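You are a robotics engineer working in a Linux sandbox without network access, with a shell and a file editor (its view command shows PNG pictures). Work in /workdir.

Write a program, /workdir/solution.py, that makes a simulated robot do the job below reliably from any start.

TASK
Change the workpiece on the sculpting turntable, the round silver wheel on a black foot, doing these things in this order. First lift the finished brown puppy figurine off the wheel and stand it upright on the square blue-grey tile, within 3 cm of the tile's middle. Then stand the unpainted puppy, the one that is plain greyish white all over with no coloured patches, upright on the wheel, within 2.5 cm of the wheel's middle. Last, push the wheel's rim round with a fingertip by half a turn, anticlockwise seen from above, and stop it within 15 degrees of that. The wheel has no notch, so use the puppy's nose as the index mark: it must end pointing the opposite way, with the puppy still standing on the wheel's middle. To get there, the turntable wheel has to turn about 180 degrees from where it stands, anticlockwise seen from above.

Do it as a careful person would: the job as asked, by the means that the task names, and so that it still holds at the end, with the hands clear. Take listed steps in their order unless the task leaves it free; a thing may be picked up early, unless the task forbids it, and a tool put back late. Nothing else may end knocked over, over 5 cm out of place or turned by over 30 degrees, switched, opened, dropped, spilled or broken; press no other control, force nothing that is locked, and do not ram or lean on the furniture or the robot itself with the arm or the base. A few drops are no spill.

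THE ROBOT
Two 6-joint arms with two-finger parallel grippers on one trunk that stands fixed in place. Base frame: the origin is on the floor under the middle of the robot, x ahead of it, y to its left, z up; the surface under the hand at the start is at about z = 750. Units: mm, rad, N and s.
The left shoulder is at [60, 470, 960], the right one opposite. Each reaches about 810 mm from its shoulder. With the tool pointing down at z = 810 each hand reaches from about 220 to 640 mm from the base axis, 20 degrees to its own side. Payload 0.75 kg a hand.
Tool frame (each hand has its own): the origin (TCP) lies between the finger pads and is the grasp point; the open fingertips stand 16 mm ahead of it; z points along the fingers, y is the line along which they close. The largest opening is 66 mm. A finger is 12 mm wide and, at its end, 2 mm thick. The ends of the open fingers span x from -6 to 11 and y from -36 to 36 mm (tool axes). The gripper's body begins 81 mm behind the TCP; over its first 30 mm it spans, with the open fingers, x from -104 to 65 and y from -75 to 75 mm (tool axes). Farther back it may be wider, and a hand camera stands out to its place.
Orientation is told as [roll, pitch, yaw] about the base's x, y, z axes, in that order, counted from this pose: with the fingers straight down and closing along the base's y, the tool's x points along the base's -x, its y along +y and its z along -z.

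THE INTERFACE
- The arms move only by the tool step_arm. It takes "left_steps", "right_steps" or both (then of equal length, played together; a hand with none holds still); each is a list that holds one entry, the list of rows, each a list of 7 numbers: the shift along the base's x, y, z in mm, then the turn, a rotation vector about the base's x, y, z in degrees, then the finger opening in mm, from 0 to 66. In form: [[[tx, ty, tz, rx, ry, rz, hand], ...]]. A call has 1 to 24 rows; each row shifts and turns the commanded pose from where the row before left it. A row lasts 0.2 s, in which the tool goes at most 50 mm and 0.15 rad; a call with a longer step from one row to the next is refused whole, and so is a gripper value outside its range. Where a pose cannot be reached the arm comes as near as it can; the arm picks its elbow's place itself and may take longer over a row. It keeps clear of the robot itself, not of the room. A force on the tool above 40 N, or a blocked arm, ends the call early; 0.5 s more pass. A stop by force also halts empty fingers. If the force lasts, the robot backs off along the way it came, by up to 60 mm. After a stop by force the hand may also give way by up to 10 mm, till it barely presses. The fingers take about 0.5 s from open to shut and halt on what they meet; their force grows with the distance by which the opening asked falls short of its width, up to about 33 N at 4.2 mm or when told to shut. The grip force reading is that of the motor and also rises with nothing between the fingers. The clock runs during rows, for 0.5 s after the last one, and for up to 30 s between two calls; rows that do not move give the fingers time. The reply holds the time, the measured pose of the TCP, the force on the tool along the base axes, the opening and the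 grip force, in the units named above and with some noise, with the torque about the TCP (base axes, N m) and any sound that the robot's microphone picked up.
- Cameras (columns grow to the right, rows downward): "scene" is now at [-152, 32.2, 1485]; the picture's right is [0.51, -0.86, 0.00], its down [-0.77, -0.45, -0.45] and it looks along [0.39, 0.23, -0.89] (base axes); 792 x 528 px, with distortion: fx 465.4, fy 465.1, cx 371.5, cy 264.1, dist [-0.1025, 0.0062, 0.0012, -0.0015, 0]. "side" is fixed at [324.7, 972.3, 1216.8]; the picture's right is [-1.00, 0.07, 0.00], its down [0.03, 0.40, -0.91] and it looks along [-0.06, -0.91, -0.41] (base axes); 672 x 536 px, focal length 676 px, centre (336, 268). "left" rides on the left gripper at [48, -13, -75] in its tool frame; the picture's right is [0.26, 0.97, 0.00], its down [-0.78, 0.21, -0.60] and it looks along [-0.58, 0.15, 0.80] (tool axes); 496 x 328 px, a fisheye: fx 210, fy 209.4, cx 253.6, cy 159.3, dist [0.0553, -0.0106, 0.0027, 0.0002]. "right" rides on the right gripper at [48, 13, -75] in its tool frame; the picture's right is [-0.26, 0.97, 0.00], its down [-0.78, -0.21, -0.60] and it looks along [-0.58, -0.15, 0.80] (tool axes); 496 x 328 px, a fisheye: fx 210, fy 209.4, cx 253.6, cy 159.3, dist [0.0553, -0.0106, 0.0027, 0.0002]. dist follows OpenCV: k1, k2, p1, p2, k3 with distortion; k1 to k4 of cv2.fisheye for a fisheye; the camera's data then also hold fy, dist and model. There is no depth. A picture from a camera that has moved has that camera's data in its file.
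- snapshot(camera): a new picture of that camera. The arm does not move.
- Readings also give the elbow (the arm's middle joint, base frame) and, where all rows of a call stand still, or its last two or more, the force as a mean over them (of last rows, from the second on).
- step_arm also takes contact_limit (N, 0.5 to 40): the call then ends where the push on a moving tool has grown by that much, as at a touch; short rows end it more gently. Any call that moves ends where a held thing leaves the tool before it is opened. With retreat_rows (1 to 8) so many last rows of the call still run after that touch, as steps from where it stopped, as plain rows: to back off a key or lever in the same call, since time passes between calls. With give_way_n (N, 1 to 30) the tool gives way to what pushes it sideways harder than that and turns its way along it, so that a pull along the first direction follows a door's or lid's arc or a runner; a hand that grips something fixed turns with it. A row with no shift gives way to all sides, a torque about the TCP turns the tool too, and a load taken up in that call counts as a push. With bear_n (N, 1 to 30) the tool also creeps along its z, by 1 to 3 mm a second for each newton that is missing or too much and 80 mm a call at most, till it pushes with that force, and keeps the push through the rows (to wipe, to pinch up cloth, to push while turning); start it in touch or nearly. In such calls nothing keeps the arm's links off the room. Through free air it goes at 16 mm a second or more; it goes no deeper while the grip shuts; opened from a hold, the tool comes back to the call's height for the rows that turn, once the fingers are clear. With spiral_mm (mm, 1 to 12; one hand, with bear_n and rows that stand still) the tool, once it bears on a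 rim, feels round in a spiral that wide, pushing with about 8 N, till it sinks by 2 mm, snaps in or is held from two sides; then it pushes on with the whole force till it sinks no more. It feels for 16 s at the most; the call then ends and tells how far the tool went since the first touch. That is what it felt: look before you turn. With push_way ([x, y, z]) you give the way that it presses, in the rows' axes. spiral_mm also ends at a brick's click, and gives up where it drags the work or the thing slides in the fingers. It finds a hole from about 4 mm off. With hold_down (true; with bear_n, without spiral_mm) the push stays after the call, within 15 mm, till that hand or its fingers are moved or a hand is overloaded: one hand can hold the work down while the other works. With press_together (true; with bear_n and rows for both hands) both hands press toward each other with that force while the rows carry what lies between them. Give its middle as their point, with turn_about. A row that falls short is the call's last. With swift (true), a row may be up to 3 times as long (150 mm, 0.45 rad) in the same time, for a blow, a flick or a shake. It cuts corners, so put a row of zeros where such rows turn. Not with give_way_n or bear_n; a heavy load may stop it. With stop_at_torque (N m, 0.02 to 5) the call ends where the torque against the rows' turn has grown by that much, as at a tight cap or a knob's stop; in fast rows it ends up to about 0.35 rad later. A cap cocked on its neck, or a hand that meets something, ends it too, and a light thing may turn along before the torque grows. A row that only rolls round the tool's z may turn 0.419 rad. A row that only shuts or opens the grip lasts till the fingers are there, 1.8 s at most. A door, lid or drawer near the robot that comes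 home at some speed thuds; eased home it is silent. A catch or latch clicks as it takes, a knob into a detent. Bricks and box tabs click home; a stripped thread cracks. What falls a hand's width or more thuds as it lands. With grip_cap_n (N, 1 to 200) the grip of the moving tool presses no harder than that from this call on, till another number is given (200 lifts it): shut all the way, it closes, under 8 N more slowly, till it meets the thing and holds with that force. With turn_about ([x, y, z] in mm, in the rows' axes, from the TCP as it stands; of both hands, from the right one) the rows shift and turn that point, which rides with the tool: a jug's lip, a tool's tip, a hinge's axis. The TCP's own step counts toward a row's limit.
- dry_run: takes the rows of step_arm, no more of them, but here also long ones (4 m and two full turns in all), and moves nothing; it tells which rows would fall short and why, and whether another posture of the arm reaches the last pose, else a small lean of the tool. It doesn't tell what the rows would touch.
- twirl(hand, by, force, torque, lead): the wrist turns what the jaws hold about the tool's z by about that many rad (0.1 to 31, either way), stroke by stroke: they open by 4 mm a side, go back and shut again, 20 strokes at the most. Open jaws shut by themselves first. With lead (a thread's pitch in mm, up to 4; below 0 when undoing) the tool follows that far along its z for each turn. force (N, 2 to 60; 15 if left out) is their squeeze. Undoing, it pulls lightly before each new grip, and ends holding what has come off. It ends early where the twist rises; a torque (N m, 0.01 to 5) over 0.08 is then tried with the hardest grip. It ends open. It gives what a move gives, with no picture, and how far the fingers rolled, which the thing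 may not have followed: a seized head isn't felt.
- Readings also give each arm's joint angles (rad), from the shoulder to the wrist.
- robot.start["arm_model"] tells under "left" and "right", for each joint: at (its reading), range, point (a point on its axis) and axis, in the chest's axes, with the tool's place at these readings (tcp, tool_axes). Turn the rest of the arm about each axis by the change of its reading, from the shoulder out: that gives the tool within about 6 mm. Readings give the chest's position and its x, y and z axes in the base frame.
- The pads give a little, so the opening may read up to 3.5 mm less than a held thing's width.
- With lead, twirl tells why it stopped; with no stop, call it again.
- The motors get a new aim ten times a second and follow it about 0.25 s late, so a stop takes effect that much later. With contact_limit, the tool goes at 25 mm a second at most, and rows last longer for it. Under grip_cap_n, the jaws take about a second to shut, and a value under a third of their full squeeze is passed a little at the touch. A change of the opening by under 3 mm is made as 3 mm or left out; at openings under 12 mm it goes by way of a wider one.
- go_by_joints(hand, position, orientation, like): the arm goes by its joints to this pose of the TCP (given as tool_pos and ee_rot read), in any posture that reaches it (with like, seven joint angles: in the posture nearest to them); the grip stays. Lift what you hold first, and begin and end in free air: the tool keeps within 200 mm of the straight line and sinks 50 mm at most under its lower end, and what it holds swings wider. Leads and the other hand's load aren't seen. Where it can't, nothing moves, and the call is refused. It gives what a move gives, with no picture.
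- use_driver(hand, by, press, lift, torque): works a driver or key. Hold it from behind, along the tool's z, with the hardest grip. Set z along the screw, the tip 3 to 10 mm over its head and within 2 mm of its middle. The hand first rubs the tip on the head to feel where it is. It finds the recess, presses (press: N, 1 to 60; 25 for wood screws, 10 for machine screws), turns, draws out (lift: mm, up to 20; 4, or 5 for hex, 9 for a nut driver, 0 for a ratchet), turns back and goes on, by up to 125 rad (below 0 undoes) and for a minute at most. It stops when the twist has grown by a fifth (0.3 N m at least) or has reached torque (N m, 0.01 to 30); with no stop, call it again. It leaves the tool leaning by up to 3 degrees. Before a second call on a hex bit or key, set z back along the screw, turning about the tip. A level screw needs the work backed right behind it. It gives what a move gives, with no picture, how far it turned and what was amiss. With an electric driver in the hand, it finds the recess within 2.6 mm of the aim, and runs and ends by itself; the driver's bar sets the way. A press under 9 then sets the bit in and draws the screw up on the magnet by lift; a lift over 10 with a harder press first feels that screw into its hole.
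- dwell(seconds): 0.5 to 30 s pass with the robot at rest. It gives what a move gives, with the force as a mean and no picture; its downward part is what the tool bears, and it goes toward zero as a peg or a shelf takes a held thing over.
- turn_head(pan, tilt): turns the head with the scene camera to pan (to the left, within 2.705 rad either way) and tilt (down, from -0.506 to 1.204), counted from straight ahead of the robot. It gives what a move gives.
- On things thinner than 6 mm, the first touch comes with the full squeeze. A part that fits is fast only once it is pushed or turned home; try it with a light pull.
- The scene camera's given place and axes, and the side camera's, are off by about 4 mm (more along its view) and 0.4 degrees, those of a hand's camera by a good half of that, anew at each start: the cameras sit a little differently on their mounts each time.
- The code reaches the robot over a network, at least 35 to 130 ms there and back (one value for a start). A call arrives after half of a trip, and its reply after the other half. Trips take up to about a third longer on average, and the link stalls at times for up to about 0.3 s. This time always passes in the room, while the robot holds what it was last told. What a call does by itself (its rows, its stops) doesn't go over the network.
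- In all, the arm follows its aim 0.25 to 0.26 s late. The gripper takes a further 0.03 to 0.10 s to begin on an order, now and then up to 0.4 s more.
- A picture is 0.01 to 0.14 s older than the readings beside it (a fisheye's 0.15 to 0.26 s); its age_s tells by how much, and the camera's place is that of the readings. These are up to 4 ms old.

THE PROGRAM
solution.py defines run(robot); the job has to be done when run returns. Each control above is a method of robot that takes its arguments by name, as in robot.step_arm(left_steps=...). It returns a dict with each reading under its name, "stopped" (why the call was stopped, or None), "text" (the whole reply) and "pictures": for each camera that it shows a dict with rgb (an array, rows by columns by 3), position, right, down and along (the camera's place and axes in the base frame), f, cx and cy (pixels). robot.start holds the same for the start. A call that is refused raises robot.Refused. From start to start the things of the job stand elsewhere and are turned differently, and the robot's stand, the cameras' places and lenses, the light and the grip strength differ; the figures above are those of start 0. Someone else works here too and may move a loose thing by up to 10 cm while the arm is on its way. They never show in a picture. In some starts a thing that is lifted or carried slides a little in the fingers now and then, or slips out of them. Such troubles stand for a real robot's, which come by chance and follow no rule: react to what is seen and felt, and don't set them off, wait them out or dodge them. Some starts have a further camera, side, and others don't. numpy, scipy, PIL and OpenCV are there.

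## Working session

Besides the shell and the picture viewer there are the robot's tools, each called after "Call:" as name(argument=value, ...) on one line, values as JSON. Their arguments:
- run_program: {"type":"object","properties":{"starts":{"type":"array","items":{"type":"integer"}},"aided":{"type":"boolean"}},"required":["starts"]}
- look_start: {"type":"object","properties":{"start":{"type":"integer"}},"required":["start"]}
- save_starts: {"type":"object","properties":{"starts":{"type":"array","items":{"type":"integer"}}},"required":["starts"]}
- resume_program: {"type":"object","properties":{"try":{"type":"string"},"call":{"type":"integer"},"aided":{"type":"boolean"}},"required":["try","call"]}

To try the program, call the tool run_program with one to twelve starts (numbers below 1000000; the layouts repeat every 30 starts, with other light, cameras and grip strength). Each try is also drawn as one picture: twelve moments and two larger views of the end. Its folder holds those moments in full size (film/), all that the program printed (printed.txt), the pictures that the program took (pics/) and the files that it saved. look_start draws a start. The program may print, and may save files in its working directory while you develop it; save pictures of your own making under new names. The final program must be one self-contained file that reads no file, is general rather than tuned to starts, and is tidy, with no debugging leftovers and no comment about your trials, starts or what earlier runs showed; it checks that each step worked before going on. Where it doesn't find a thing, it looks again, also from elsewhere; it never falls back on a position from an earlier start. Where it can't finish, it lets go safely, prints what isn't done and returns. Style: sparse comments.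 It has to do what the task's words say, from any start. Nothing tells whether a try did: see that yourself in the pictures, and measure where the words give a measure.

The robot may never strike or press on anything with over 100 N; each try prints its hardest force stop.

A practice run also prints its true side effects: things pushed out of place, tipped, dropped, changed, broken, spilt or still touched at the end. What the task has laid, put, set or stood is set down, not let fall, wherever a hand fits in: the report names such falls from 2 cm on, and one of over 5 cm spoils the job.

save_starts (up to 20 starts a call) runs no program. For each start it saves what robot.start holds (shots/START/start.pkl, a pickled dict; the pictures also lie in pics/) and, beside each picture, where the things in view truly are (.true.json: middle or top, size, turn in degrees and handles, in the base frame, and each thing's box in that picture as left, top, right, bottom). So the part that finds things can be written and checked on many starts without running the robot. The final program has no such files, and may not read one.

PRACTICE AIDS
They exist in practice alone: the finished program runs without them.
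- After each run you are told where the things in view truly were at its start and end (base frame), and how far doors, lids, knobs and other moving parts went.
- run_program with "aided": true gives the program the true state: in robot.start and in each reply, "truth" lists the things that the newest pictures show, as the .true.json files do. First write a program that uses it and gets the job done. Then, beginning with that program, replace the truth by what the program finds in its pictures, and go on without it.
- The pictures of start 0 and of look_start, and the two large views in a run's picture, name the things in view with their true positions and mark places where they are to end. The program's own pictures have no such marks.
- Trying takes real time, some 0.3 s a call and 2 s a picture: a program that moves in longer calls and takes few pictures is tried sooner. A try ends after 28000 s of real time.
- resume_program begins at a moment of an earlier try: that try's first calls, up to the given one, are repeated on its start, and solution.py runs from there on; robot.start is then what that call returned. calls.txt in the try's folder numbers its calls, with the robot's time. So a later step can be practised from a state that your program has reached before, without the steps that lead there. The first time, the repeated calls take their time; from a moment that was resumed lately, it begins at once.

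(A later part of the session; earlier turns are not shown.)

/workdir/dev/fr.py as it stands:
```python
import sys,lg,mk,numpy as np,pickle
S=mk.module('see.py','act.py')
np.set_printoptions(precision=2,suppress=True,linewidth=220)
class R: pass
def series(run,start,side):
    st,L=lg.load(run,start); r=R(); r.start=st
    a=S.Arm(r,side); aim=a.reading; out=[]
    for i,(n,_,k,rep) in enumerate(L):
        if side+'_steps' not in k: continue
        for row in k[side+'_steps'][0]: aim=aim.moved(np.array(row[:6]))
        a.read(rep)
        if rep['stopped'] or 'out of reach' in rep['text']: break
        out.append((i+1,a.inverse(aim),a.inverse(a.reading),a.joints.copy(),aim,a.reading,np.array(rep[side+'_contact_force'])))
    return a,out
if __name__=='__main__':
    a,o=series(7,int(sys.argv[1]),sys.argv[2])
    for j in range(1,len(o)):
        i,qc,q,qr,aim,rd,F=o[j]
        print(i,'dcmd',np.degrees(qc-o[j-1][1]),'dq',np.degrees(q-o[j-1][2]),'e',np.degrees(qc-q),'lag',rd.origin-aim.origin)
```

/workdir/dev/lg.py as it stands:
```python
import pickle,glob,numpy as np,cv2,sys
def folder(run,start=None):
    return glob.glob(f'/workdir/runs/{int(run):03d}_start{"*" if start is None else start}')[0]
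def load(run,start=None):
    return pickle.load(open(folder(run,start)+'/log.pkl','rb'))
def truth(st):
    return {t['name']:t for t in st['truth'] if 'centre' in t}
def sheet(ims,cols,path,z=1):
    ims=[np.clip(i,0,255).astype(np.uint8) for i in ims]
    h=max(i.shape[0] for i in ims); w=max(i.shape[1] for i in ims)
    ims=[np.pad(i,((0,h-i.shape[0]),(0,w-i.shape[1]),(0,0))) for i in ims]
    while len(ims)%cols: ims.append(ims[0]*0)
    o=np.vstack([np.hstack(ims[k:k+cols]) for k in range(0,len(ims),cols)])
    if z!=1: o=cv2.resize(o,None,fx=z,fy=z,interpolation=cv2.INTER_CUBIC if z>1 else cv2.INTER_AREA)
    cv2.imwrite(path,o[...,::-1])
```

View /workdir/dev/a.png

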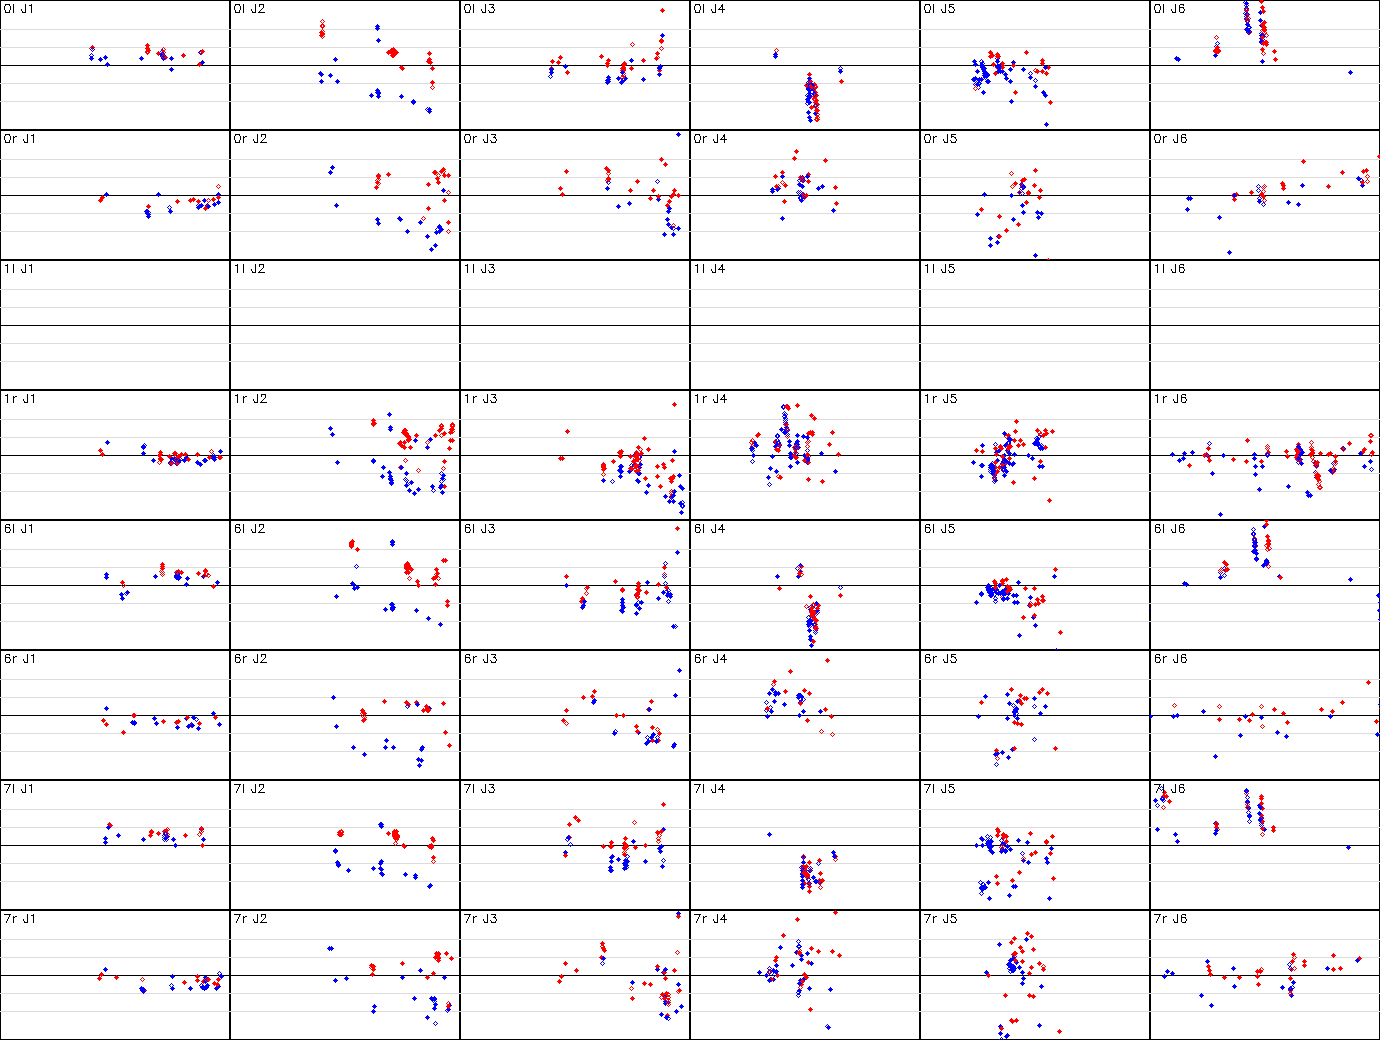

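```bash
cd /workdir/dev; python fr.py 6 left | sed -n '20,110p' | cut -c1-200
```

```text
34 dcmd [-0.07  2.08  2.8   0.75 -5.05 -0.71] dq [ 0.04  1.72  2.6   0.56 -4.98 -0.43] e [ 0.5   0.85 -0.16 -1.06 -1.15  0.54] lag [-0.29  2.83  7.44]
35 dcmd [-0.1   0.27  0.34  0.07 -0.15 -0.01] dq [-0.04  0.56  0.12  0.15 -0.12 -0.39] e [ 0.44  0.56  0.07 -1.15 -1.18  0.91] lag [-0.73  1.96  5.78]
37 dcmd [ 0.18  1.1  -2.12 -0.26  0.8   1.68] dq [ 0.04  1.03 -1.44 -0.11  0.74  1.46] e [ 0.58  0.63 -0.61 -1.3  -1.12  1.13] lag [-1.78  5.09  2.98]
38 dcmd [ 0.12 -0.01 -0.84 -0.1   0.36  0.17] dq [ 0.01  0.27 -0.55 -0.03  0.27  0.17] e [ 0.69  0.35 -0.9  -1.37 -1.03  1.13] lag [-2.14  7.1  -1.21]
39 dcmd [ 0.1  -0.27 -0.27 -0.07  0.08 -0.02] dq [ 0.09  0.01 -0.65 -0.02  0.18  0.03] e [ 0.7   0.07 -0.52 -1.41 -1.14  1.09] lag [-1.6   6.28 -2.02]
40 dcmd [0. 0. 0. 0. 0. 0.] dq [ 0.17 -0.03 -0.19 -0.15  0.07  0.14] e [ 0.53  0.1  -0.33 -1.26 -1.21  0.95] lag [-2.2   4.98 -0.82]
41 dcmd [ 0.   -3.01 -3.   -0.23  5.98  0.59] dq [ 0.01 -0.7  -2.7  -0.26  5.56  0.69] e [ 0.51 -2.21 -0.64 -1.23 -0.78  0.85] lag [ -4.7    8.38 -25.08]
42 dcmd [ 0.   -1.21 -2.44 -0.11  3.64  0.34] dq [ 0.04 -1.25 -2.56 -0.01  3.72  0.32] e [ 0.47 -2.18 -0.51 -1.32 -0.86  0.87] lag [ -4.5    6.78 -24.16]
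44 dcmd [ -4.17 -35.96  65.17  -8.02 -20.39 121.72] dq [ -3.29 -38.01  64.82 -10.09 -20.65 123.09] e [-0.41 -0.14 -0.17  0.75 -0.6  -0.5 ] lag [-2.17  2.5  -1.24]
45 dcmd [-0.47  0.95  0.42  0.99 -2.31 -0.73] dq [-0.43 -0.22  0.44  0.73 -1.96 -0.31] e [-0.45  1.04 -0.18  1.01 -0.95 -0.91] lag [-1.39  2.18  5.4 ]
46 dcmd [-0.04  1.16 -0.08  0.06 -0.3  -0.16] dq [-0.15  0.11  0.22  0.48 -0.64 -0.44] e [-0.33  2.09 -0.49  0.59 -0.61 -0.64] lag [-1.16  1.05 10.15]
47 dcmd [ 0.12  1.03 -0.31 -0.47  0.32  0.37] dq [-0.03  1.17  0.05 -0.64 -0.11  0.43] e [-0.18  1.96 -0.85  0.76 -0.18 -0.7 ] lag [-0.81  2.73  8.02]
49 dcmd [ -2.63   5.21   5.12  -0.31 -10.01  -2.2 ] dq [-2.06  4.73  5.03 -0.65 -9.7  -0.95] e [-0.75  2.43 -0.75  1.1  -0.49 -1.94] lag [-1.42 -0.61 11.07]
50 dcmd [-0.57  0.22  0.44 -0.44 -0.52 -0.09] dq [-0.77  0.32  0.62 -0.11 -0.97 -0.64] e [-0.55  2.34 -0.92  0.77 -0.05 -1.39] lag [-1.21 -0.49  9.89]
52 dcmd [ 0.52  1.34  0.21 -1.28 -1.56  1.7 ] dq [ 0.1   1.44  0.01 -1.   -1.14  0.96] e [-0.13  2.24 -0.73  0.5  -0.47 -0.65] lag [ 0.03  0.71 10.1 ]
53 dcmd [ 0.    0.34  0.03 -0.04 -0.37  0.05] dq [-0.07  0.46 -0.01 -0.06 -0.4  -0.12] e [-0.06  2.12 -0.69  0.52 -0.44 -0.48] lag [0.43 0.91 9.6 ]
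54 dcmd [ 0.    0.34  0.03 -0.04 -0.37  0.05] dq [ 0.06  0.23  0.14 -0.04 -0.47  0.12] e [-0.12  2.23 -0.79  0.53 -0.33 -0.55] lag [0.13 0.71 9.9 ]
55 dcmd [ 0.    0.34  0.03 -0.04 -0.37  0.05] dq [-0.06  0.34  0.   -0.05 -0.35 -0.12] e [-0.06  2.23 -0.77  0.54 -0.35 -0.38] lag [ 0.53  0.81 10.  ]
56 dcmd [ 0.    0.34  0.03 -0.04 -0.37  0.05] dq [ 0.01  0.37  0.16 -0.05 -0.46  0.19] e [-0.06  2.21 -0.9   0.55 -0.26 -0.52] lag [0.03 1.31 9.5 ]
57 dcmd [ 0.    0.34  0.02 -0.04 -0.37  0.05] dq [-0.    0.28  0.01 -0.04 -0.35  0.04] e [-0.06  2.27 -0.89  0.55 -0.28 -0.52] lag [0.23 1.11 9.9 ]
58 dcmd [ 0.    0.35  0.02 -0.04 -0.36  0.05] dq [-0.04  0.33 -0.14 -0.02 -0.08 -0.02] e [-0.02  2.29 -0.73  0.52 -0.56 -0.45] lag [ 0.63  1.01 10.5 ]
59 dcmd [ 0.    0.35  0.02 -0.04 -0.36  0.05] dq [ 0.01  0.01  0.04 -0.01 -0.16  0.13] e [-0.02  2.62 -0.75  0.49 -0.77 -0.53] lag [ 0.73  0.81 12.3 ]
60 dcmd [ 0.    0.35  0.01 -0.04 -0.36  0.05] dq [ 0.07  0.    0.09 -0.02 -0.2   0.09] e [-0.1   2.97 -0.82  0.47 -0.93 -0.57] lag [ 0.43  0.51 14.  ]
61 dcmd [0. 0. 0. 0. 0. 0.] dq [ 0.03  0.85 -0.01 -0.45 -0.43  0.45] e [-0.13  2.11 -0.81  0.92 -0.5  -1.02] lag [0.23 1.71 9.4 ]
62 dcmd [ 1.18 -9.89 -2.61  1.11 12.52 -0.26] dq [ 0.91 -7.88 -2.2   1.38 12.15 -0.59] e [ 0.14  0.1  -1.23  0.65 -0.13 -0.69] lag [-3.97  8.44 -3.56]
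63 dcmd [ 0.25 -1.6  -0.97  0.7   0.54 -1.01] dq [ 0.44 -1.51 -1.05  0.41  0.63 -0.72] e [-0.05  0.01 -1.15  0.94 -0.22 -0.97] lag [-3.97  8.11 -4.11]
65 dcmd [ 0.   -7.04 -4.6   0.39 11.63 -0.68] dq [-0.03 -6.84 -4.85  0.57 11.6  -1.07] e [-0.02 -0.19 -0.91  0.76 -0.19 -0.58] lag [-2.47  6.31 -4.91]
66 dcmd [-40.64 -15.69  -0.24   6.27  13.62 -77.84] dq [-41.25 -15.26  -1.15   7.67  14.31 -78.91] e [ 0.59 -0.62 -0.   -0.63 -0.88  0.48] lag [-2.47  1.05 -2.89]
132 dcmd [ 46.47  41.96 -35.07   0.02 -26.89  -9.9 ] dq [ 46.34  40.39 -33.78   1.07 -27.31 -10.78] e [ 0.72  0.95 -1.29 -1.68 -0.47  1.36] lag [-2.08  7.06  0.81]
133 dcmd [ 0.7   1.63 -0.71 -1.59 -1.77  1.22] dq [ 0.72  1.74 -1.01 -1.23 -1.49  0.59] e [ 0.69  0.84 -0.99 -2.04 -0.74  1.99] lag [-2.43  6.12  1.29]
135 dcmd [-7.43 -0.27  3.63  3.7  -2.97 -9.12] dq [-7.15  0.19  2.94  3.54 -3.19 -8.91] e [ 0.42  0.37 -0.3  -1.88 -0.53  1.77] lag [-2.12  1.45  1.53]
136 dcmd [0. 0. 0. 0. 0. 0.] dq [-0.12  0.04  0.05  0.32 -0.05 -0.35] e [ 0.54  0.34 -0.36 -2.2  -0.47  2.12] lag [-1.92  1.75  1.03]
137 dcmd [-0.23  5.16  3.52  0.35 -8.48 -0.79] dq [-0.28  4.56  3.71  0.51 -8.69 -1.06] e [ 0.59  0.94 -0.55 -2.35 -0.27  2.39] lag [-0.39  1.67  5.91]
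138 dcmd [ 0.04  0.5  -0.   -0.55  0.1   0.73] dq [ 0.02  0.43  0.   -0.39  0.03  0.56] e [ 0.61  1.01 -0.56 -2.5  -0.2   2.56] lag [-0.2   1.31  6.65]
139 dcmd [ 0.    0.22  0.05  0.04 -0.27 -0.05] dq [ 0.03  0.24  0.04 -0.24 -0.02  0.38] e [ 0.58  0.99 -0.54 -2.23 -0.44  2.13] lag [-0.6   2.01  6.15]
140 dcmd [ 0.    0.22  0.05  0.04 -0.27 -0.05] dq [-0.05  0.09  0.2   0.25 -0.5  -0.3 ] e [ 0.63  1.12 -0.7  -2.44 -0.21  2.38] lag [-0.3   2.01  6.85]
141 dcmd [ 0.    0.22  0.05  0.04 -0.27 -0.05] dq [ 0.04  0.25  0.02 -0.2  -0.17  0.19] e [ 0.59  1.09 -0.67 -2.19 -0.3   2.14] lag [-0.4   2.21  6.55]
142 dcmd [ 0.    0.22  0.04  0.04 -0.26 -0.05] dq [ 0.01  0.18  0.06  0.04 -0.24 -0.05] e [ 0.58  1.13 -0.69 -2.2  -0.33  2.14] lag [-0.5   2.21  6.85]
143 dcmd [ 0.    0.22  0.04  0.04 -0.26 -0.05] dq [-0.    0.16  0.02 -0.02 -0.24  0.1 ] e [ 0.58  1.2  -0.66 -2.14 -0.34  1.98] lag [-0.2   2.11  7.55]
144 dcmd [ 0.    0.23  0.04  0.04 -0.26 -0.05] dq [-0.02  0.06 -0.04  0.07 -0.24 -0.09] e [ 0.6   1.36 -0.58 -2.16 -0.37  2.02] lag [0.5  1.51 9.55]
145 dcmd [ 0.    0.23  0.03  0.04 -0.26 -0.05] dq [-0.05 -0.02  0.11  0.01 -0.43 -0.2 ] e [ 0.65  1.61 -0.66 -2.13 -0.2   2.17] lag [ 1.5   1.41 11.65]
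146 dcmd [ 0.    0.23  0.03  0.04 -0.26 -0.05] dq [-0.01  0.06 -0.07 -0.03 -0.18  0.12] e [ 0.66  1.78 -0.56 -2.06 -0.28  2.  ] lag [ 2.2   0.91 13.65]
147 dcmd [ 0.    0.23  0.03  0.04 -0.26 -0.05] dq [-0.03 -0.    0.11  0.14 -0.44 -0.18] e [ 0.69  2.01 -0.64 -2.15 -0.1   2.13] lag [ 2.9   0.51 15.65]
148 dcmd [ 0.    0.23  0.03  0.04 -0.26 -0.05] dq [-0.06  0.05  0.01  0.01 -0.29 -0.09] e [ 0.75  2.19 -0.62 -2.11 -0.06  2.16] lag [ 3.9   0.41 17.45]
149 dcmd [ 0.    0.23  0.02  0.04 -0.26 -0.05] dq [ 0.03 -0.01  0.08 -0.05 -0.31  0.05] e [ 0.72  2.42 -0.68 -2.02 -0.01  2.06] lag [ 4.2   0.01 19.45]
150 dcmd [ 7.28 -5.89 11.54 -4.77 -6.01 10.8 ] dq [ 7.   -5.87 11.16 -3.75 -5.54  9.26] e [ 1.    2.41 -0.3  -3.03 -0.48  3.6 ] lag [ 5.22 -0.41 18.95]
151 dcmd [ 0.   -8.96 -2.82 -0.39 11.77  0.45] dq [ 0.31 -5.2  -2.31 -1.21 11.45  1.58] e [ 0.69 -1.35 -0.81 -2.21 -0.16  2.47] lag [ -3.28   6.99 -16.16]
152 dcmd [ 0.   -3.14 -2.47 -0.11  5.61  0.14] dq [ 0.03 -3.25 -2.16 -0.3   5.35  0.34] e [ 0.66 -1.24 -1.12 -2.02  0.1   2.28] lag [ -3.38   6.49 -16.93]
153 dcmd [ -0.52   7.3  -11.14   2.89   3.85  -2.88] dq [ -0.4    5.12 -11.1    2.19   4.04  -1.79] e [ 0.53  0.94 -1.16 -1.32 -0.08  1.19] lag [-1.65  5.21  1.87]
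154 dcmd [ 0.53  1.94 -0.27 -1.2  -2.01  1.01] dq [ 0.35  1.94 -0.46 -0.52 -1.62  0.1 ] e [ 0.71  0.95 -0.98 -1.99 -0.48  2.09] lag [-1.6   5.43  2.75]
156 dcmd [-6.97  0.41  1.7   3.18 -1.87 -8.59] dq [-6.6   0.68  0.62  2.72 -1.53 -7.92] e [ 0.34  0.69  0.11 -1.53 -0.82  1.42] lag [-1.04  0.19  6.45]
157 dcmd [-0.44 -0.29  1.13  0.12 -0.56 -0.44] dq [-0.51  0.    1.51  0.49 -1.03 -0.93] e [ 0.41  0.39 -0.27 -1.89 -0.35  1.91] lag [-1.62  0.83  2.12]
158 dcmd [0. 0. 0. 0. 0. 0.] dq [-0.22  0.03 -0.02  0.39  0.32 -0.31] e [ 0.63  0.36 -0.25 -2.28 -0.67  2.21] lag [-1.42  2.13  1.72]
159 dcmd [ 0.29  5.53  2.52  0.24 -8.56 -0.48] dq [ 0.2   4.8   2.73  0.04 -8.68 -0.48] e [ 0.72  1.1  -0.46 -2.08 -0.54  2.22] lag [0.91 2.82 7.41]
160 dcmd [ 0.1   0.62 -0.03 -0.15  0.05  0.43] dq [ 0.13  0.67  0.11  0.04 -0.21  0.07] e [ 0.69  1.05 -0.6  -2.26 -0.28  2.58] lag [0.41 2.45 6.55]
161 dcmd [ 0.    0.22  0.05  0.04 -0.27 -0.05] dq [ 0.04  0.15  0.02 -0.05  0.05  0.08] e [ 0.64  1.12 -0.58 -2.17 -0.6   2.45] lag [-0.29  2.75  6.95]
162 dcmd [ 0.    0.22  0.04  0.04 -0.27 -0.05] dq [-0.01  0.27  0.09  0.08 -0.36 -0.11] e [ 0.65  1.07 -0.62 -2.21 -0.51  2.5 ] lag [-0.29  2.85  6.35]
163 dcmd [ 0.    0.22  0.04  0.04 -0.27 -0.05] dq [-0.    0.24 -0.06 -0.06 -0.19  0.03] e [ 0.66  1.05 -0.52 -2.11 -0.58  2.42] lag [0.11 2.75 6.65]
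164 dcmd [ 0.    0.23  0.04  0.04 -0.26 -0.05] dq [-0.01  0.1  -0.03  0.06 -0.24 -0.08] e [ 0.66  1.18 -0.46 -2.13 -0.6   2.44] lag [0.61 2.25 8.15]
165 dcmd [ 0.    0.23  0.04  0.04 -0.26 -0.05] dq [ 0.02 -0.04  0.2  -0.09 -0.52  0.06] e [ 0.65  1.45 -0.63 -1.99 -0.35  2.33] lag [ 1.11  2.05 10.05]
166 dcmd [ 0.    0.23  0.03  0.04 -0.26 -0.05] dq [-0.07  0.04 -0.03  0.12 -0.28 -0.19] e [ 0.72  1.64 -0.56 -2.07 -0.33  2.47] lag [ 2.21  1.65 12.25]
167 dcmd [ 0.    0.23  0.03  0.05 -0.26 -0.05] dq [-0.02  0.03  0.01  0.   -0.28  0.07] e [ 0.73  1.84 -0.54 -2.03 -0.31  2.35] lag [ 2.91  1.25 14.25]
168 dcmd [ 0.    0.23  0.03  0.05 -0.26 -0.05] dq [-0.05  0.07 -0.03  0.09 -0.32 -0.25] e [ 0.78  2.   -0.48 -2.08 -0.25  2.55] lag [ 3.91  0.75 16.15]
169 dcmd [ 0.    0.23  0.03  0.05 -0.26 -0.05] dq [-0.02  0.03 -0.03 -0.02 -0.18  0.09] e [ 0.8   2.2  -0.43 -2.01 -0.33  2.4 ] lag [ 4.61  0.45 18.25]
170 dcmd [ 7.2  -5.6  10.95 -4.71 -5.73 10.67] dq [ 7.11 -5.67 10.79 -3.87 -5.53  9.73] e [ 0.9   2.27 -0.27 -2.85 -0.53  3.35] lag [ 4.48 -0.51 17.85]
171 dcmd [ 0.   -8.86 -2.86 -0.47 11.72  0.54] dq [ 0.32 -5.29 -2.13 -1.29 11.13  1.59] e [ 0.58 -1.3  -1.   -2.02  0.06  2.3 ] lag [ -3.92   6.99 -16.63]
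172 dcmd [ 0.   -3.08 -2.45 -0.13  5.52  0.16] dq [-0.   -3.14 -2.21 -0.33  5.34  0.43] e [ 0.58 -1.24 -1.23 -1.81  0.24  2.03] lag [ -3.62   6.59 -17.53]
173 dcmd [ -0.68   7.33 -11.1    2.7    3.84  -2.84] dq [ -0.49   4.93 -10.75   2.35   3.77  -2.06] e [ 0.39  1.16 -1.59 -1.46  0.31  1.26] lag [-3.42  4.92  1.77]
174 dcmd [ 0.38  2.22 -0.62 -1.34 -1.77  1.1 ] dq [-0.01  2.4  -0.88 -0.58 -1.2   0.17] e [ 0.78  0.98 -1.32 -2.23 -0.27  2.18] lag [-2.18  6.37  1.25]
176 dcmd [-6.83 -0.11  2.16  3.1  -2.12 -8.57] dq [-6.45  0.12  0.91  2.39 -1.66 -7.88] e [ 0.4   0.76 -0.07 -1.51 -0.72  1.49] lag [-0.97  1.04  6.13]
177 dcmd [-0.45 -0.23  1.27  0.38 -0.63 -0.49] dq [-0.48  0.02  1.42  0.59 -0.88 -0.48] e [ 0.42  0.51 -0.22 -1.72 -0.47  1.47] lag [-1.34  1.11  3.25]
178 dcmd [0. 0. 0. 0. 0. 0.] dq [-0.03  0.03  0.08 -0.07 -0.06  0.02] e [ 0.44  0.48 -0.3  -1.66 -0.42  1.45] lag [-1.24  1.61  2.55]
179 dcmd [ 0.04  5.74  2.64  1.03 -8.54 -1.53] dq [-0.02  5.1   2.89  1.34 -8.37 -1.92] e [ 0.51  1.12 -0.55 -1.96 -0.59  1.84] lag [-0.94  2.09  7.06]
180 dcmd [ 0.06  0.52 -0.05 -0.86 -0.32  1.05] dq [-0.05  0.61  0.05 -0.19 -0.49 -0.19] e [ 0.62  1.03 -0.66 -2.63 -0.43  3.08] lag [-1.13  2.14  6.02]
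181 dcmd [ 0.    0.22  0.05  0.04 -0.27 -0.05] dq [ 0.01  0.2   0.08 -0.01 -0.3   0.1 ] e [ 0.61  1.05 -0.7  -2.58 -0.4   2.92] lag [-1.13  2.24  6.02]
182 dcmd [ 0.    0.22  0.04  0.04 -0.27 -0.05] dq [ 0.04  0.19  0.01 -0.15 -0.34  0.13] e [ 0.57  1.08 -0.66 -2.38 -0.32  2.74] lag [-0.73  1.94  6.52]
183 dcmd [ 0.    0.23  0.04  0.04 -0.26 -0.05] dq [-0.02  0.13  0.11  0.12 -0.28 -0.19] e [ 0.59  1.18 -0.73 -2.46 -0.31  2.88] lag [-0.73  2.04  7.12]
184 dcmd [ 0.    0.23  0.04  0.05 -0.26 -0.05] dq [-0.03  0.09 -0.11 -0.01 -0.17  0.08] e [ 0.62  1.31 -0.59 -2.4  -0.4   2.74] lag [0.17 1.54 9.02]
185 dcmd [ 0.    0.23  0.04  0.05 -0.26 -0.05] dq [-0.04 -0.02  0.1   0.11 -0.31 -0.16] e [ 0.66  1.56 -0.66 -2.47 -0.36  2.85] lag [ 0.67  1.44 11.02]
186 dcmd [ 0.    0.23  0.03  0.05 -0.26 -0.05] dq [-0.02  0.02  0.04 -0.08 -0.41  0.02] e [ 0.68  1.77 -0.66 -2.34 -0.21  2.77] lag [ 1.77  1.04 13.12]
187 dcmd [ 0.    0.23  0.03  0.05 -0.26 -0.06] dq [-0.02  0.06  0.   -0.07 -0.25  0.08] e [ 0.7   1.94 -0.63 -2.22 -0.22  2.63] lag [ 2.47  0.84 14.82]
188 dcmd [ 0.    0.23  0.03  0.05 -0.26 -0.06] dq [-0.06  0.01  0.02  0.08 -0.36 -0.2 ] e [ 0.75  2.16 -0.62 -2.26 -0.12  2.78] lag [ 3.57  0.44 17.12]
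189 dcmd [ 0.    0.23  0.03  0.05 -0.26 -0.06] dq [-0.07  0.08 -0.05  0.21 -0.23 -0.37] e [ 0.82  2.32 -0.55 -2.42 -0.15  3.09] lag [ 4.47  0.04 19.02]
190 dcmd [ 7.17 -5.55 10.87 -4.76 -5.71 10.7 ] dq [ 6.86 -5.59 10.64 -3.85 -5.35 10.  ] e [ 1.13  2.36 -0.32 -3.34 -0.5   3.79] lag [ 5.64  0.25 18.42]
191 dcmd [ 0.   -8.94 -2.83 -0.49 11.76  0.57] dq [ 0.4  -5.52 -1.72 -1.29 11.06  1.66] e [ 0.74 -1.06 -1.43 -2.54  0.21  2.7 ] lag [ -4.66   8.55 -16.7 ]
192 dcmd [ 0.   -3.15 -2.49 -0.13  5.63  0.17] dq [ 0.   -3.1  -2.44 -0.38  5.65  0.47] e [ 0.73 -1.11 -1.47 -2.29  0.19  2.41] lag [ -4.26   7.75 -17.76]
193 dcmd [ -0.43   7.3  -11.06   2.67   3.97  -2.51] dq [ -0.19   5.26 -11.44   1.93   4.52  -1.41] e [ 0.49  0.93 -1.1  -1.55 -0.36  1.31] lag [-2.89  5.03  1.87]
194 dcmd [ 0.48  2.12 -0.04 -1.42 -2.65  1.12] dq [ 0.2   1.96 -0.16 -0.85 -2.52  0.45] e [ 0.76  1.09 -0.98 -2.12 -0.48  1.98] lag [-1.39  5.41  4.05]
196 dcmd [-46.76 -42.85  33.04   1.4   30.37   8.78] dq [-46.4  -41.12  31.59   0.05  30.55  10.36] e [ 0.4  -0.63  0.48 -0.77 -0.67  0.41] lag [ 0.33 -0.75 -0.49]
```

```bash
cd /workdir; cp solution.py dev/base2.py; sed -n 120,124p runs/007_start4/calls.txt | cut -c1-200; cat > solution.py <<'E'
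def run(robot):
    def tr(r):
        T={t['name']:t for t in r.get('truth',[]) if 'centre' in t}
        u=T.get('unpainted puppy figurine',{})
        print(r['right_tool_pos'],r['right_opening'],r['right_finger_force'],u.get('centre'),u.get('yaw'),u.get('tilt'),[t['now'] for t in r.get('truth',[]) if 'now' in t])
    print(list(robot.start.keys()))
    robot.snapshot(camera='right')
    for g in (24,27,30,34,40,50,66):
        tr(robot.step_arm(right_steps=[[[0,0,0,0,0,0,g]]]))
        robot.snapshot(camera='right')
E
```

```text
120 167.8 s step_arm
121 168.6 s step_arm
122 170.4 s step_arm
123 171.5 s step_arm
124 172.3 s step_arm
```

Call:
resume_program(try="007_start4", call=121, aided=true)

```text
start 4: the program ran to its end; ended at 179 s after 15 calls; force stops 0; side effects: none; picture: runs/008_start4/film.png
truly, at the start (base frame, mm): brown puppy figurine middle [368.0, 0.0, 817.0], turned 90.0 degrees; grey work tile middle [343.0, 162.0, 753.0], turned 159.0 degrees; unpainted puppy figurine middle [295.0, -214.0, 776.0], turned -110.0 degrees; sculpting turntable top [370.0, 0.0, 791.0], turned 90.0 degrees; turntable wheel middle [370.0, 0.0, 786.0], turned to 0.0 degrees (shut 0.0, open 360.0); sculpting turntable middle [370.0, 0.0, 765.0], turned 90.0 degrees; clay pebble pot middle [569.0, -134.0, 775.0], turned 130.0 degrees; clay berry pot middle [563.0, -78.0, 775.0], turned 170.0 degrees; clay flower pot middle [575.0, -190.0, 775.0], turned 90.0 degrees; checked drying tray middle [560.0, -90.0, 754.0], turned 90.0 degrees; steel tool cup middle [470.0, 355.0, 795.0], turned 90.0 degrees
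truly, at the end (base frame, mm): brown puppy figurine middle [349.0, 154.0, 782.0], turned 163.0 degrees; grey work tile middle [343.0, 162.0, 753.0], turned 159.0 degrees; unpainted puppy figurine middle [371.0, 11.0, 817.0], turned -141.0 degrees; sculpting turntable top [370.0, 0.0, 791.0], turned 90.0 degrees; turntable wheel middle [370.0, 0.0, 786.0], turned to 0.0 degrees (shut 0.0, open 360.0); sculpting turntable middle [370.0, 0.0, 765.0], turned 90.0 degrees; clay berry pot middle [563.0, -78.0, 775.0], turned 170.0 degrees; checked drying tray middle [560.0, -90.0, 754.0], turned 90.0 degrees; clay pebble pot middle [569.0, -134.0, 775.0], turned 130.0 degrees; steel tool cup middle [470.0, 355.0, 795.0], turned 90.0 degrees; clay flower pot middle [575.0, -190.0, 775.0], turned 90.0 degrees; patterned mug middle [470.0, 613.0, 797.0], turned 150.0 degrees; white tile middle [638.0, 172.0, 755.0], turned 93.0 degrees; peach clay ball middle [562.0, 460.0, 765.0]; small wire coil middle [564.0, 458.0, 755.0], turned 90.0 degrees; black saucepan middle [705.0, 129.0, 817.0], turned -36.0 degrees
truly, parts that move: turntable wheel turns from 0 (shut) to 360 (open) degrees: 0 at the start, 0 to 0.1 on the way, 0 at the end; long-nose pliers handle turns from 0 (shut) to 14 (open) degrees: -0 at the start, -0 to -0 on the way, -0 at the end
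['stopped', 'text', 't', 'left_tool_pos', 'left_ee_rot', 'left_contact_force', 'left_ft_torque', 'left_opening', 'left_finger_force', 'left_joint angles', 'left_elbow', 'right_tool_pos', 'right_ee_rot', 'right_contact_force', 'right_ft_torque', 'right_opening', 'right_finger_force', 'right_joint angles', 'right_elbow', "right joints allow a turn about the tool's z of", 'chest position', 'chest axes', 'head pan, tilt', 'truth', 'pictures', 'arm_model']
[366.5, 5.8, 828.7] 24.4 32.4 [370.0, 9.0, 822.0] -137.0 5 [0.0]
[366.7, 6.1, 828.5] 27.4 0.1 [371.0, 11.0, 817.0] -141.0 0 [0.0]
[366.8, 6.3, 828.5] 30.2 0.0 [371.0, 11.0, 817.0] -141.0 0 [0.0]
[367.2, 6.3, 828.3] 34.2 0.2 [371.0, 11.0, 817.0] -141.0 0 [0.0]
[367.3, 6.5, 828.1] 40.3 0.2 [371.0, 11.0, 817.0] -141.0 0 [0.0]
[367.4, 6.6, 828.0] 50.4 0.1 [371.0, 11.0, 817.0] -141.0 0 [0.0]
[367.5, 6.8, 827.9] 66.1 0.1 [371.0, 11.0, 817.0] -141.0 0 [0.0]
```

```bash
cd /workdir/dev; python - <<'E'
import lg,numpy as np
for s in (0,4,6,7):
    st,L=lg.load(7,s)
    o=[]
    for i,(n,_,k,r) in enumerate(L):
        if 'grip_cap_n' in k:
            side='left' if 'left_steps' in k else 'right'
            o.append((i+1,k[side+'_steps'][0][-1][6],r[side+'_opening'],r[side+'_finger_force'],round(r['t']-[l[3]['t'] for l in L[:i] if 't' in l[3]][-1],1), L[i+1][3].get(side+'_finger_force')))
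    print(s,o)
print(L[124][3]['text'])
E
ls /workdir/runs/008_start4/pics
```

```text
0 [(39, 0.0, 23.6, 16.4, 2.6, 16.3), (58, 66.0, 66.1, 0.0, 2.7, 0.1), (103, 0.0, 24.3, 15.0, 2.6, 15.5), (127, 66.0, 65.7, 0.1, 1.3, 0.1), (138, 0.0, 0.0, 0.5, 3.6, 0.5), (159, 0.0, 0.0, 3.3, 3.5, 3.1), (178, 0.0, 0.0, 0.0, 3.5, 0.0)]
4 [(33, 0.0, 23.0, 16.0, 2.6, 16.5), (55, 66.0, 66.1, 0.1, 2.2, 0.0), (94, 0.0, 24.4, 16.4, 2.6, 16.9), (122, 66.0, 66.1, 0.1, 1.8, 0.0)]
6 [(40, 0.0, 23.8, 16.3, 1.9, 0.1), (61, 66.0, 65.8, 0.1, 1.4, 0.1), (106, 0.0, 24.5, 16.2, 2.2, 16.0), (125, 66.0, 66.0, 0.0, 1.4, 0.1), (136, 0.0, 0.0, 12.5, 2.8, 12.6), (158, 0.0, 0.0, 13.3, 2.8, 13.0), (178, 0.0, 0.0, 10.1, 2.8, 10.9)]
7 [(34, 0.0, 23.9, 16.3, 2.5, 16.0), (53, 66.0, 65.5, 0.1, 1.4, 0.1), (103, 0.0, 25.1, 15.5, 2.3, 15.7), (128, 66.0, 65.8, 0.0, 1.4, 0.1), (141, 0.0, 0.0, 12.2, 3.9, 11.6), (160, 0.0, 0.0, 6.8, 3.8, 6.7), (178, 0.0, 0.0, 3.8, 3.6, 3.4)]
t: 199.6
left_tool_pos: [325.9, 430.0, 993.3]
left_ee_rot: [0.026, 0.028, -0.056]
left_contact_force: [-0.5, -0.8, 0.0]
left_ft_torque: [0.01, 0.0, 0.04]
left_opening: 65.5
left_finger_force: 0.1
left_joint angles: [0.168, -0.25, 0.0, 2.065, -0.024, 1.358, 0.115]
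left_elbow: [44.0, 472.8, 1265.0]
right_tool_pos: [365.1, 55.1, 824.0]
right_ee_rot: [-0.051, -0.354, 0.791]
right_contact_force: [-1.2, 0.7, 6.4]
right_ft_torque: [-0.32, 0.21, -0.09]
right_opening: 25.1
right_finger_force: 15.9
right_joint angles: [1.094, 0.836, 0.0, 1.094, -0.197, 0.895, 0.41]
right_elbow: [180.1, -236.9, 1117.0]
right joints allow a turn about the tool's z of: [2.618, -3.491]
chest position: [-0.0, -0.0, 959.8]
chest axes: [[1.0, 0.0, 0.0], [0.0, 1.0, 0.0], [0.0, 0.0, 1.0]]
head pan, tilt: [0.002, 0.922]
147_right.json
147_right.png
149_right.json
149_right.png
151_right.json
151_right.png
153_right.json
153_right.png
156_right.json
156_right.png
158_right.json
158_right.png
160_right.json
160_right.png
162_right.json
162_right.png
```

```bash
cd /workdir; cat > solution.py <<'E'
def run(robot):
    def tr(r):
        T={t['name']:t for t in r.get('truth',[]) if 'centre' in t}
        u=T.get('unpainted puppy figurine',{})
        print(r['t'],r['right_tool_pos'],r['right_opening'],r['right_finger_force'],u.get('centre'),u.get('yaw'),u.get('tilt'),[t['now'] for t in r.get('truth',[]) if 'now' in t])
    tr(robot.start)
    tr(robot.step_arm(right_steps=[[[0,0,0,0,0,0,0]]]))
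    tr(robot.step_arm(right_steps=[[[0,0,0,0,0,0,28]]*2],grip_cap_n=18))
    tr(robot.step_arm(right_steps=[[[0,0,0,0,0,0,66]]*3],grip_cap_n=18))
E
cd dev; python - <<'E'
import lg,cv2,glob
f=sorted(glob.glob('/workdir/runs/008_start4/pics/*.png'))
lg.sheet([cv2.imread(f[i])[...,::-1] for i in (0,2,5,7)],2,'a.png',1.4)
E
```

```text
(no output)
```

View /workdir/dev/a.png

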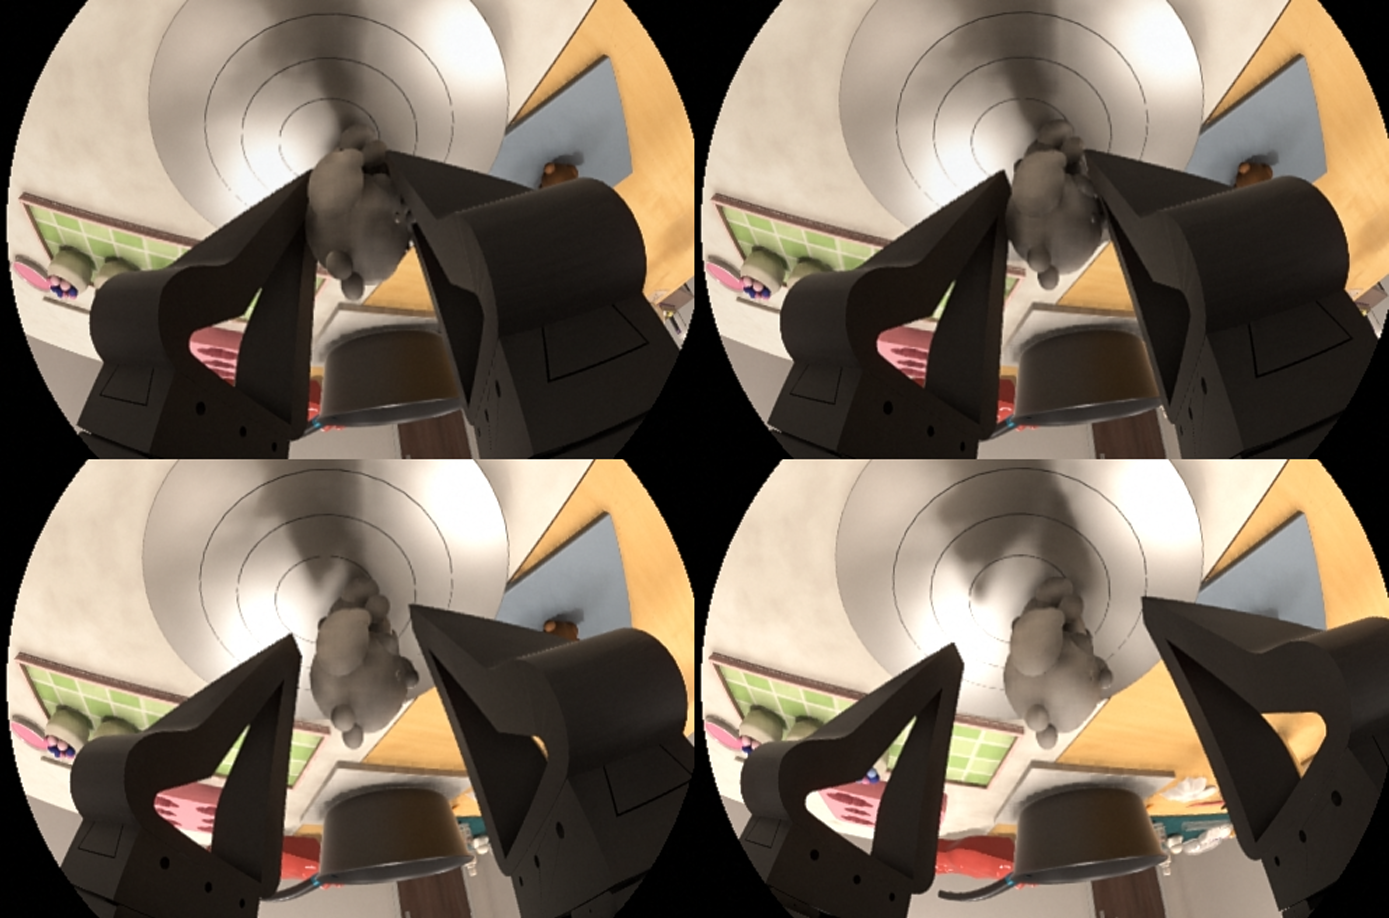

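Call:
resume_program(try="007_start4", call=121, aided=true)

```text
start 4: the program ran to its end; ended at 173 s after 3 calls; force stops 0; side effects: none; picture: runs/009_start4/film.png
truly, at the start (base frame, mm): brown puppy figurine middle [368.0, 0.0, 817.0], turned 90.0 degrees; grey work tile middle [343.0, 162.0, 753.0], turned 159.0 degrees; unpainted puppy figurine middle [295.0, -214.0, 776.0], turned -110.0 degrees; sculpting turntable top [370.0, 0.0, 791.0], turned 90.0 degrees; turntable wheel middle [370.0, 0.0, 786.0], turned to 0.0 degrees (shut 0.0, open 360.0); sculpting turntable middle [370.0, 0.0, 765.0], turned 90.0 degrees; clay pebble pot middle [569.0, -134.0, 775.0], turned 130.0 degrees; clay berry pot middle [563.0, -78.0, 775.0], turned 170.0 degrees; clay flower pot middle [575.0, -190.0, 775.0], turned 90.0 degrees; checked drying tray middle [560.0, -90.0, 754.0], turned 90.0 degrees; steel tool cup middle [470.0, 355.0, 795.0], turned 90.0 degrees
truly, at the end (base frame, mm): brown puppy figurine middle [349.0, 154.0, 782.0], turned 163.0 degrees; grey work tile middle [343.0, 162.0, 753.0], turned 159.0 degrees; unpainted puppy figurine middle [371.0, 12.0, 817.0], turned -146.0 degrees; sculpting turntable top [370.0, 0.0, 791.0], turned 90.0 degrees; turntable wheel middle [370.0, 0.0, 786.0], turned to 0.0 degrees (shut 0.0, open 360.0); sculpting turntable middle [370.0, 0.0, 765.0], turned 90.0 degrees; clay berry pot middle [563.0, -78.0, 775.0], turned 170.0 degrees; checked drying tray middle [560.0, -90.0, 754.0], turned 90.0 degrees; clay pebble pot middle [569.0, -134.0, 775.0], turned 130.0 degrees; steel tool cup middle [470.0, 355.0, 795.0], turned 90.0 degrees; clay flower pot middle [575.0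, -190.0, 775.0], turned 90.0 degrees; patterned mug middle [470.0, 613.0, 797.0], turned 150.0 degrees; white tile middle [638.0, 172.0, 755.0], turned 93.0 degrees; peach clay ball middle [562.0, 460.0, 765.0]; small wire coil middle [564.0, 458.0, 755.0], turned 90.0 degrees; black saucepan middle [705.0, 129.0, 817.0], turned -36.0 degrees
truly, parts that move: turntable wheel turns from 0 (shut) to 360 (open) degrees: 0 at the start, 0 to 0 on the way, 0 at the end
168.6 [366.5, 5.5, 829.6] 24.4 16.1 [370.0, 9.0, 823.0] -137.0 5 [0.0]
169.3 [366.4, 5.5, 829.4] 24.4 16.4 [369.0, 9.0, 823.0] -137.0 5 [0.0]
170.7 [366.6, 5.8, 828.5] 28.6 0.0 [371.0, 12.0, 817.0] -146.0 0 [0.0]
172.9 [366.7, 6.0, 828.3] 66.1 0.0 [371.0, 12.0, 817.0] -146.0 0 [0.0]
```

```bash
cd /workdir; cat > solution.py <<'E'
import numpy as np
def run(robot):
    def tr(r):
        T={t['name']:t for t in r.get('truth',[]) if 'centre' in t}
        u=T.get('unpainted puppy figurine',{})
        print(r['t'],r['right_tool_pos'],r['right_opening'],r['right_finger_force'],r['right_contact_force'],u.get('centre'),u.get('yaw'),u.get('tilt'),[t['now'] for t in r.get('truth',[]) if 'now' in t])
    tr(robot.start)
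    tr(robot.step_arm(right_steps=[[[0,0,4,0,0,0,0]]*2]))
    tr(robot.step_arm(right_steps=[[[0,0,0,0,0,0,0]]*2],grip_cap_n=8))
    tr(robot.step_arm(right_steps=[[[0,0,0,0,0,0,0]]*2],grip_cap_n=3))
    tr(robot.step_arm(right_steps=[[[0,0,0,0,0,0,0]]*2],grip_cap_n=1))
    tr(robot.step_arm(right_steps=[[[0,0,0,0,0,0,30]]*2]))
    tr(robot.step_arm(right_steps=[[[0,0,0,0,0,0,66]]*3]))
E
```

```text
(no output)
```

Call:
resume_program(try="007_start6", call=124, aided=true)

```text
start 6: the program ran to its end; ended at 183 s after 6 calls; force stops 0; side effects: none; picture: runs/010_start6/film.png
truly, at the start (base frame, mm): brown puppy figurine middle [368.0, 0.0, 817.0], turned 90.0 degrees; grey work tile middle [272.0, 238.0, 753.0], turned 165.0 degrees; unpainted puppy figurine middle [280.0, -217.0, 776.0], turned 142.0 degrees; sculpting turntable top [370.0, 0.0, 791.0], turned 90.0 degrees; turntable wheel middle [370.0, 0.0, 786.0], turned to 0.0 degrees (shut 0.0, open 360.0); sculpting turntable middle [370.0, 0.0, 765.0], turned 90.0 degrees; clay pebble pot middle [569.0, -134.0, 775.0], turned 130.0 degrees; clay berry pot middle [563.0, -78.0, 775.0], turned 170.0 degrees; clay flower pot middle [575.0, -190.0, 775.0], turned 90.0 degrees; checked drying tray middle [560.0, -90.0, 754.0], turned 90.0 degrees; steel tool cup middle [470.0, 355.0, 795.0], turned 90.0 degrees
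truly, at the end (base frame, mm): brown puppy figurine middle [273.0, 241.0, 782.0], turned -154.0 degrees; grey work tile middle [272.0, 238.0, 753.0], turned 165.0 degrees; unpainted puppy figurine middle [370.0, 4.0, 817.0], turned 49.0 degrees; sculpting turntable top [370.0, 0.0, 791.0], turned 87.0 degrees; turntable wheel middle [370.0, 0.0, 786.0], turned to -2.9 degrees (shut 0.0, open 360.0); sculpting turntable middle [370.0, 0.0, 765.0], turned 90.0 degrees; clay berry pot middle [563.0, -78.0, 775.0], turned 170.0 degrees; checked drying tray middle [560.0, -90.0, 754.0], turned 90.0 degrees; clay pebble pot middle [569.0, -134.0, 775.0], turned 130.0 degrees; steel tool cup middle [470.0, 355.0, 795.0], turned 90.0 degrees; clay flower pot middle [575.0, -190.0, 775.0], turned 90.0 degrees; patterned mug middle [470.0, 613.0, 797.0], turned 150.0 degrees; white tile middle [638.0, 172.0, 755.0], turned 93.0 degrees; peach clay ball middle [562.0, 460.0, 765.0]; small wire coil middle [564.0, 458.0, 755.0], turned 90.0 degrees; black saucepan middle [705.0, 129.0, 817.0], turned -36.0 degrees
truly, parts that move: turntable wheel turns from 0 (shut) to 360 (open) degrees: 0 at the start, -2.9 to 1.2 on the way, -2.9 at the end; long-nose pliers handle turns from 0 (shut) to 14 (open) degrees: -0 at the start, -0 to -0 on the way, -0 at the end
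176.2 [373.2, -0.8, 822.9] 24.5 16.6 [1.9, 4.2, 8.6] [370.0, 7.0, 817.0] 47.0 1 [1.2]
177.2 [373.1, -1.1, 822.8] 24.5 16.4 [0.6, 3.6, 1.3] [370.0, 7.0, 817.0] 47.0 0 [1.0]
178.2 [372.9, -1.3, 822.9] 24.8 8.7 [1.7, 3.4, 2.3] [370.0, 7.0, 817.0] 47.0 0 [0.9]
179.2 [372.8, -1.4, 822.5] 25.0 2.7 [4.4, 8.6, 2.9] [370.0, 7.0, 817.0] 47.0 0 [0.7]
180.2 [372.8, -1.4, 822.5] 25.0 2.2 [5.9, 9.4, 3.3] [370.0, 7.0, 817.0] 47.0 0 [0.6]
181.4 [372.6, -2.2, 821.8] 30.0 0.1 [3.9, 5.7, 2.2] [370.0, 4.0, 817.0] 49.0 0 [-2.9]
182.8 [372.3, -3.0, 821.6] 66.0 0.1 [-0.6, -1.2, 1.0] [370.0, 4.0, 817.0] 49.0 0 [-2.9]
```

```bash
cd /workdir; cat > solution.py <<'E'
import numpy as np
def run(robot):
    def st(r):
        T={t['name']:t for t in r.get('truth',[]) if 'centre' in t}
        u=T.get('unpainted puppy figurine',{})
        return '%s o%s f%s p%s y%s t%s s%s'%(r['right_tool_pos'],r['right_opening'],r['right_finger_force'],u.get('centre')[:2],u.get('yaw'),u.get('tilt'),[t['now'] for t in r.get('truth',[]) if 'now' in t][0])
    def g(*os,**k): return robot.step_arm(right_steps=[[[0,0,0,0,0,0,o] for o in os]],**k)
    robot.step_arm(right_steps=[[[0,0,4,0,0,0,0]]*2])
    V={'cap3_27':lambda:(g(0,0,grip_cap_n=3),g(27,27),g(34,34))[-1],
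       'direct66':lambda:g(66,66,66),
       'direct28':lambda:(g(28,28),g(34,34))[-1],
       'ramp':lambda:g(22,25,28,31,34,34),
       'cap3_34':lambda:(g(0,0,grip_cap_n=3),g(34,34))[-1]}
    for k in range(3):
        for n,f in V.items():
            print(n.ljust(9),st(f()))
            print('  close  ',st(g(0,0,0,grip_cap_n=18)))
E
```

```text
(no output)
```

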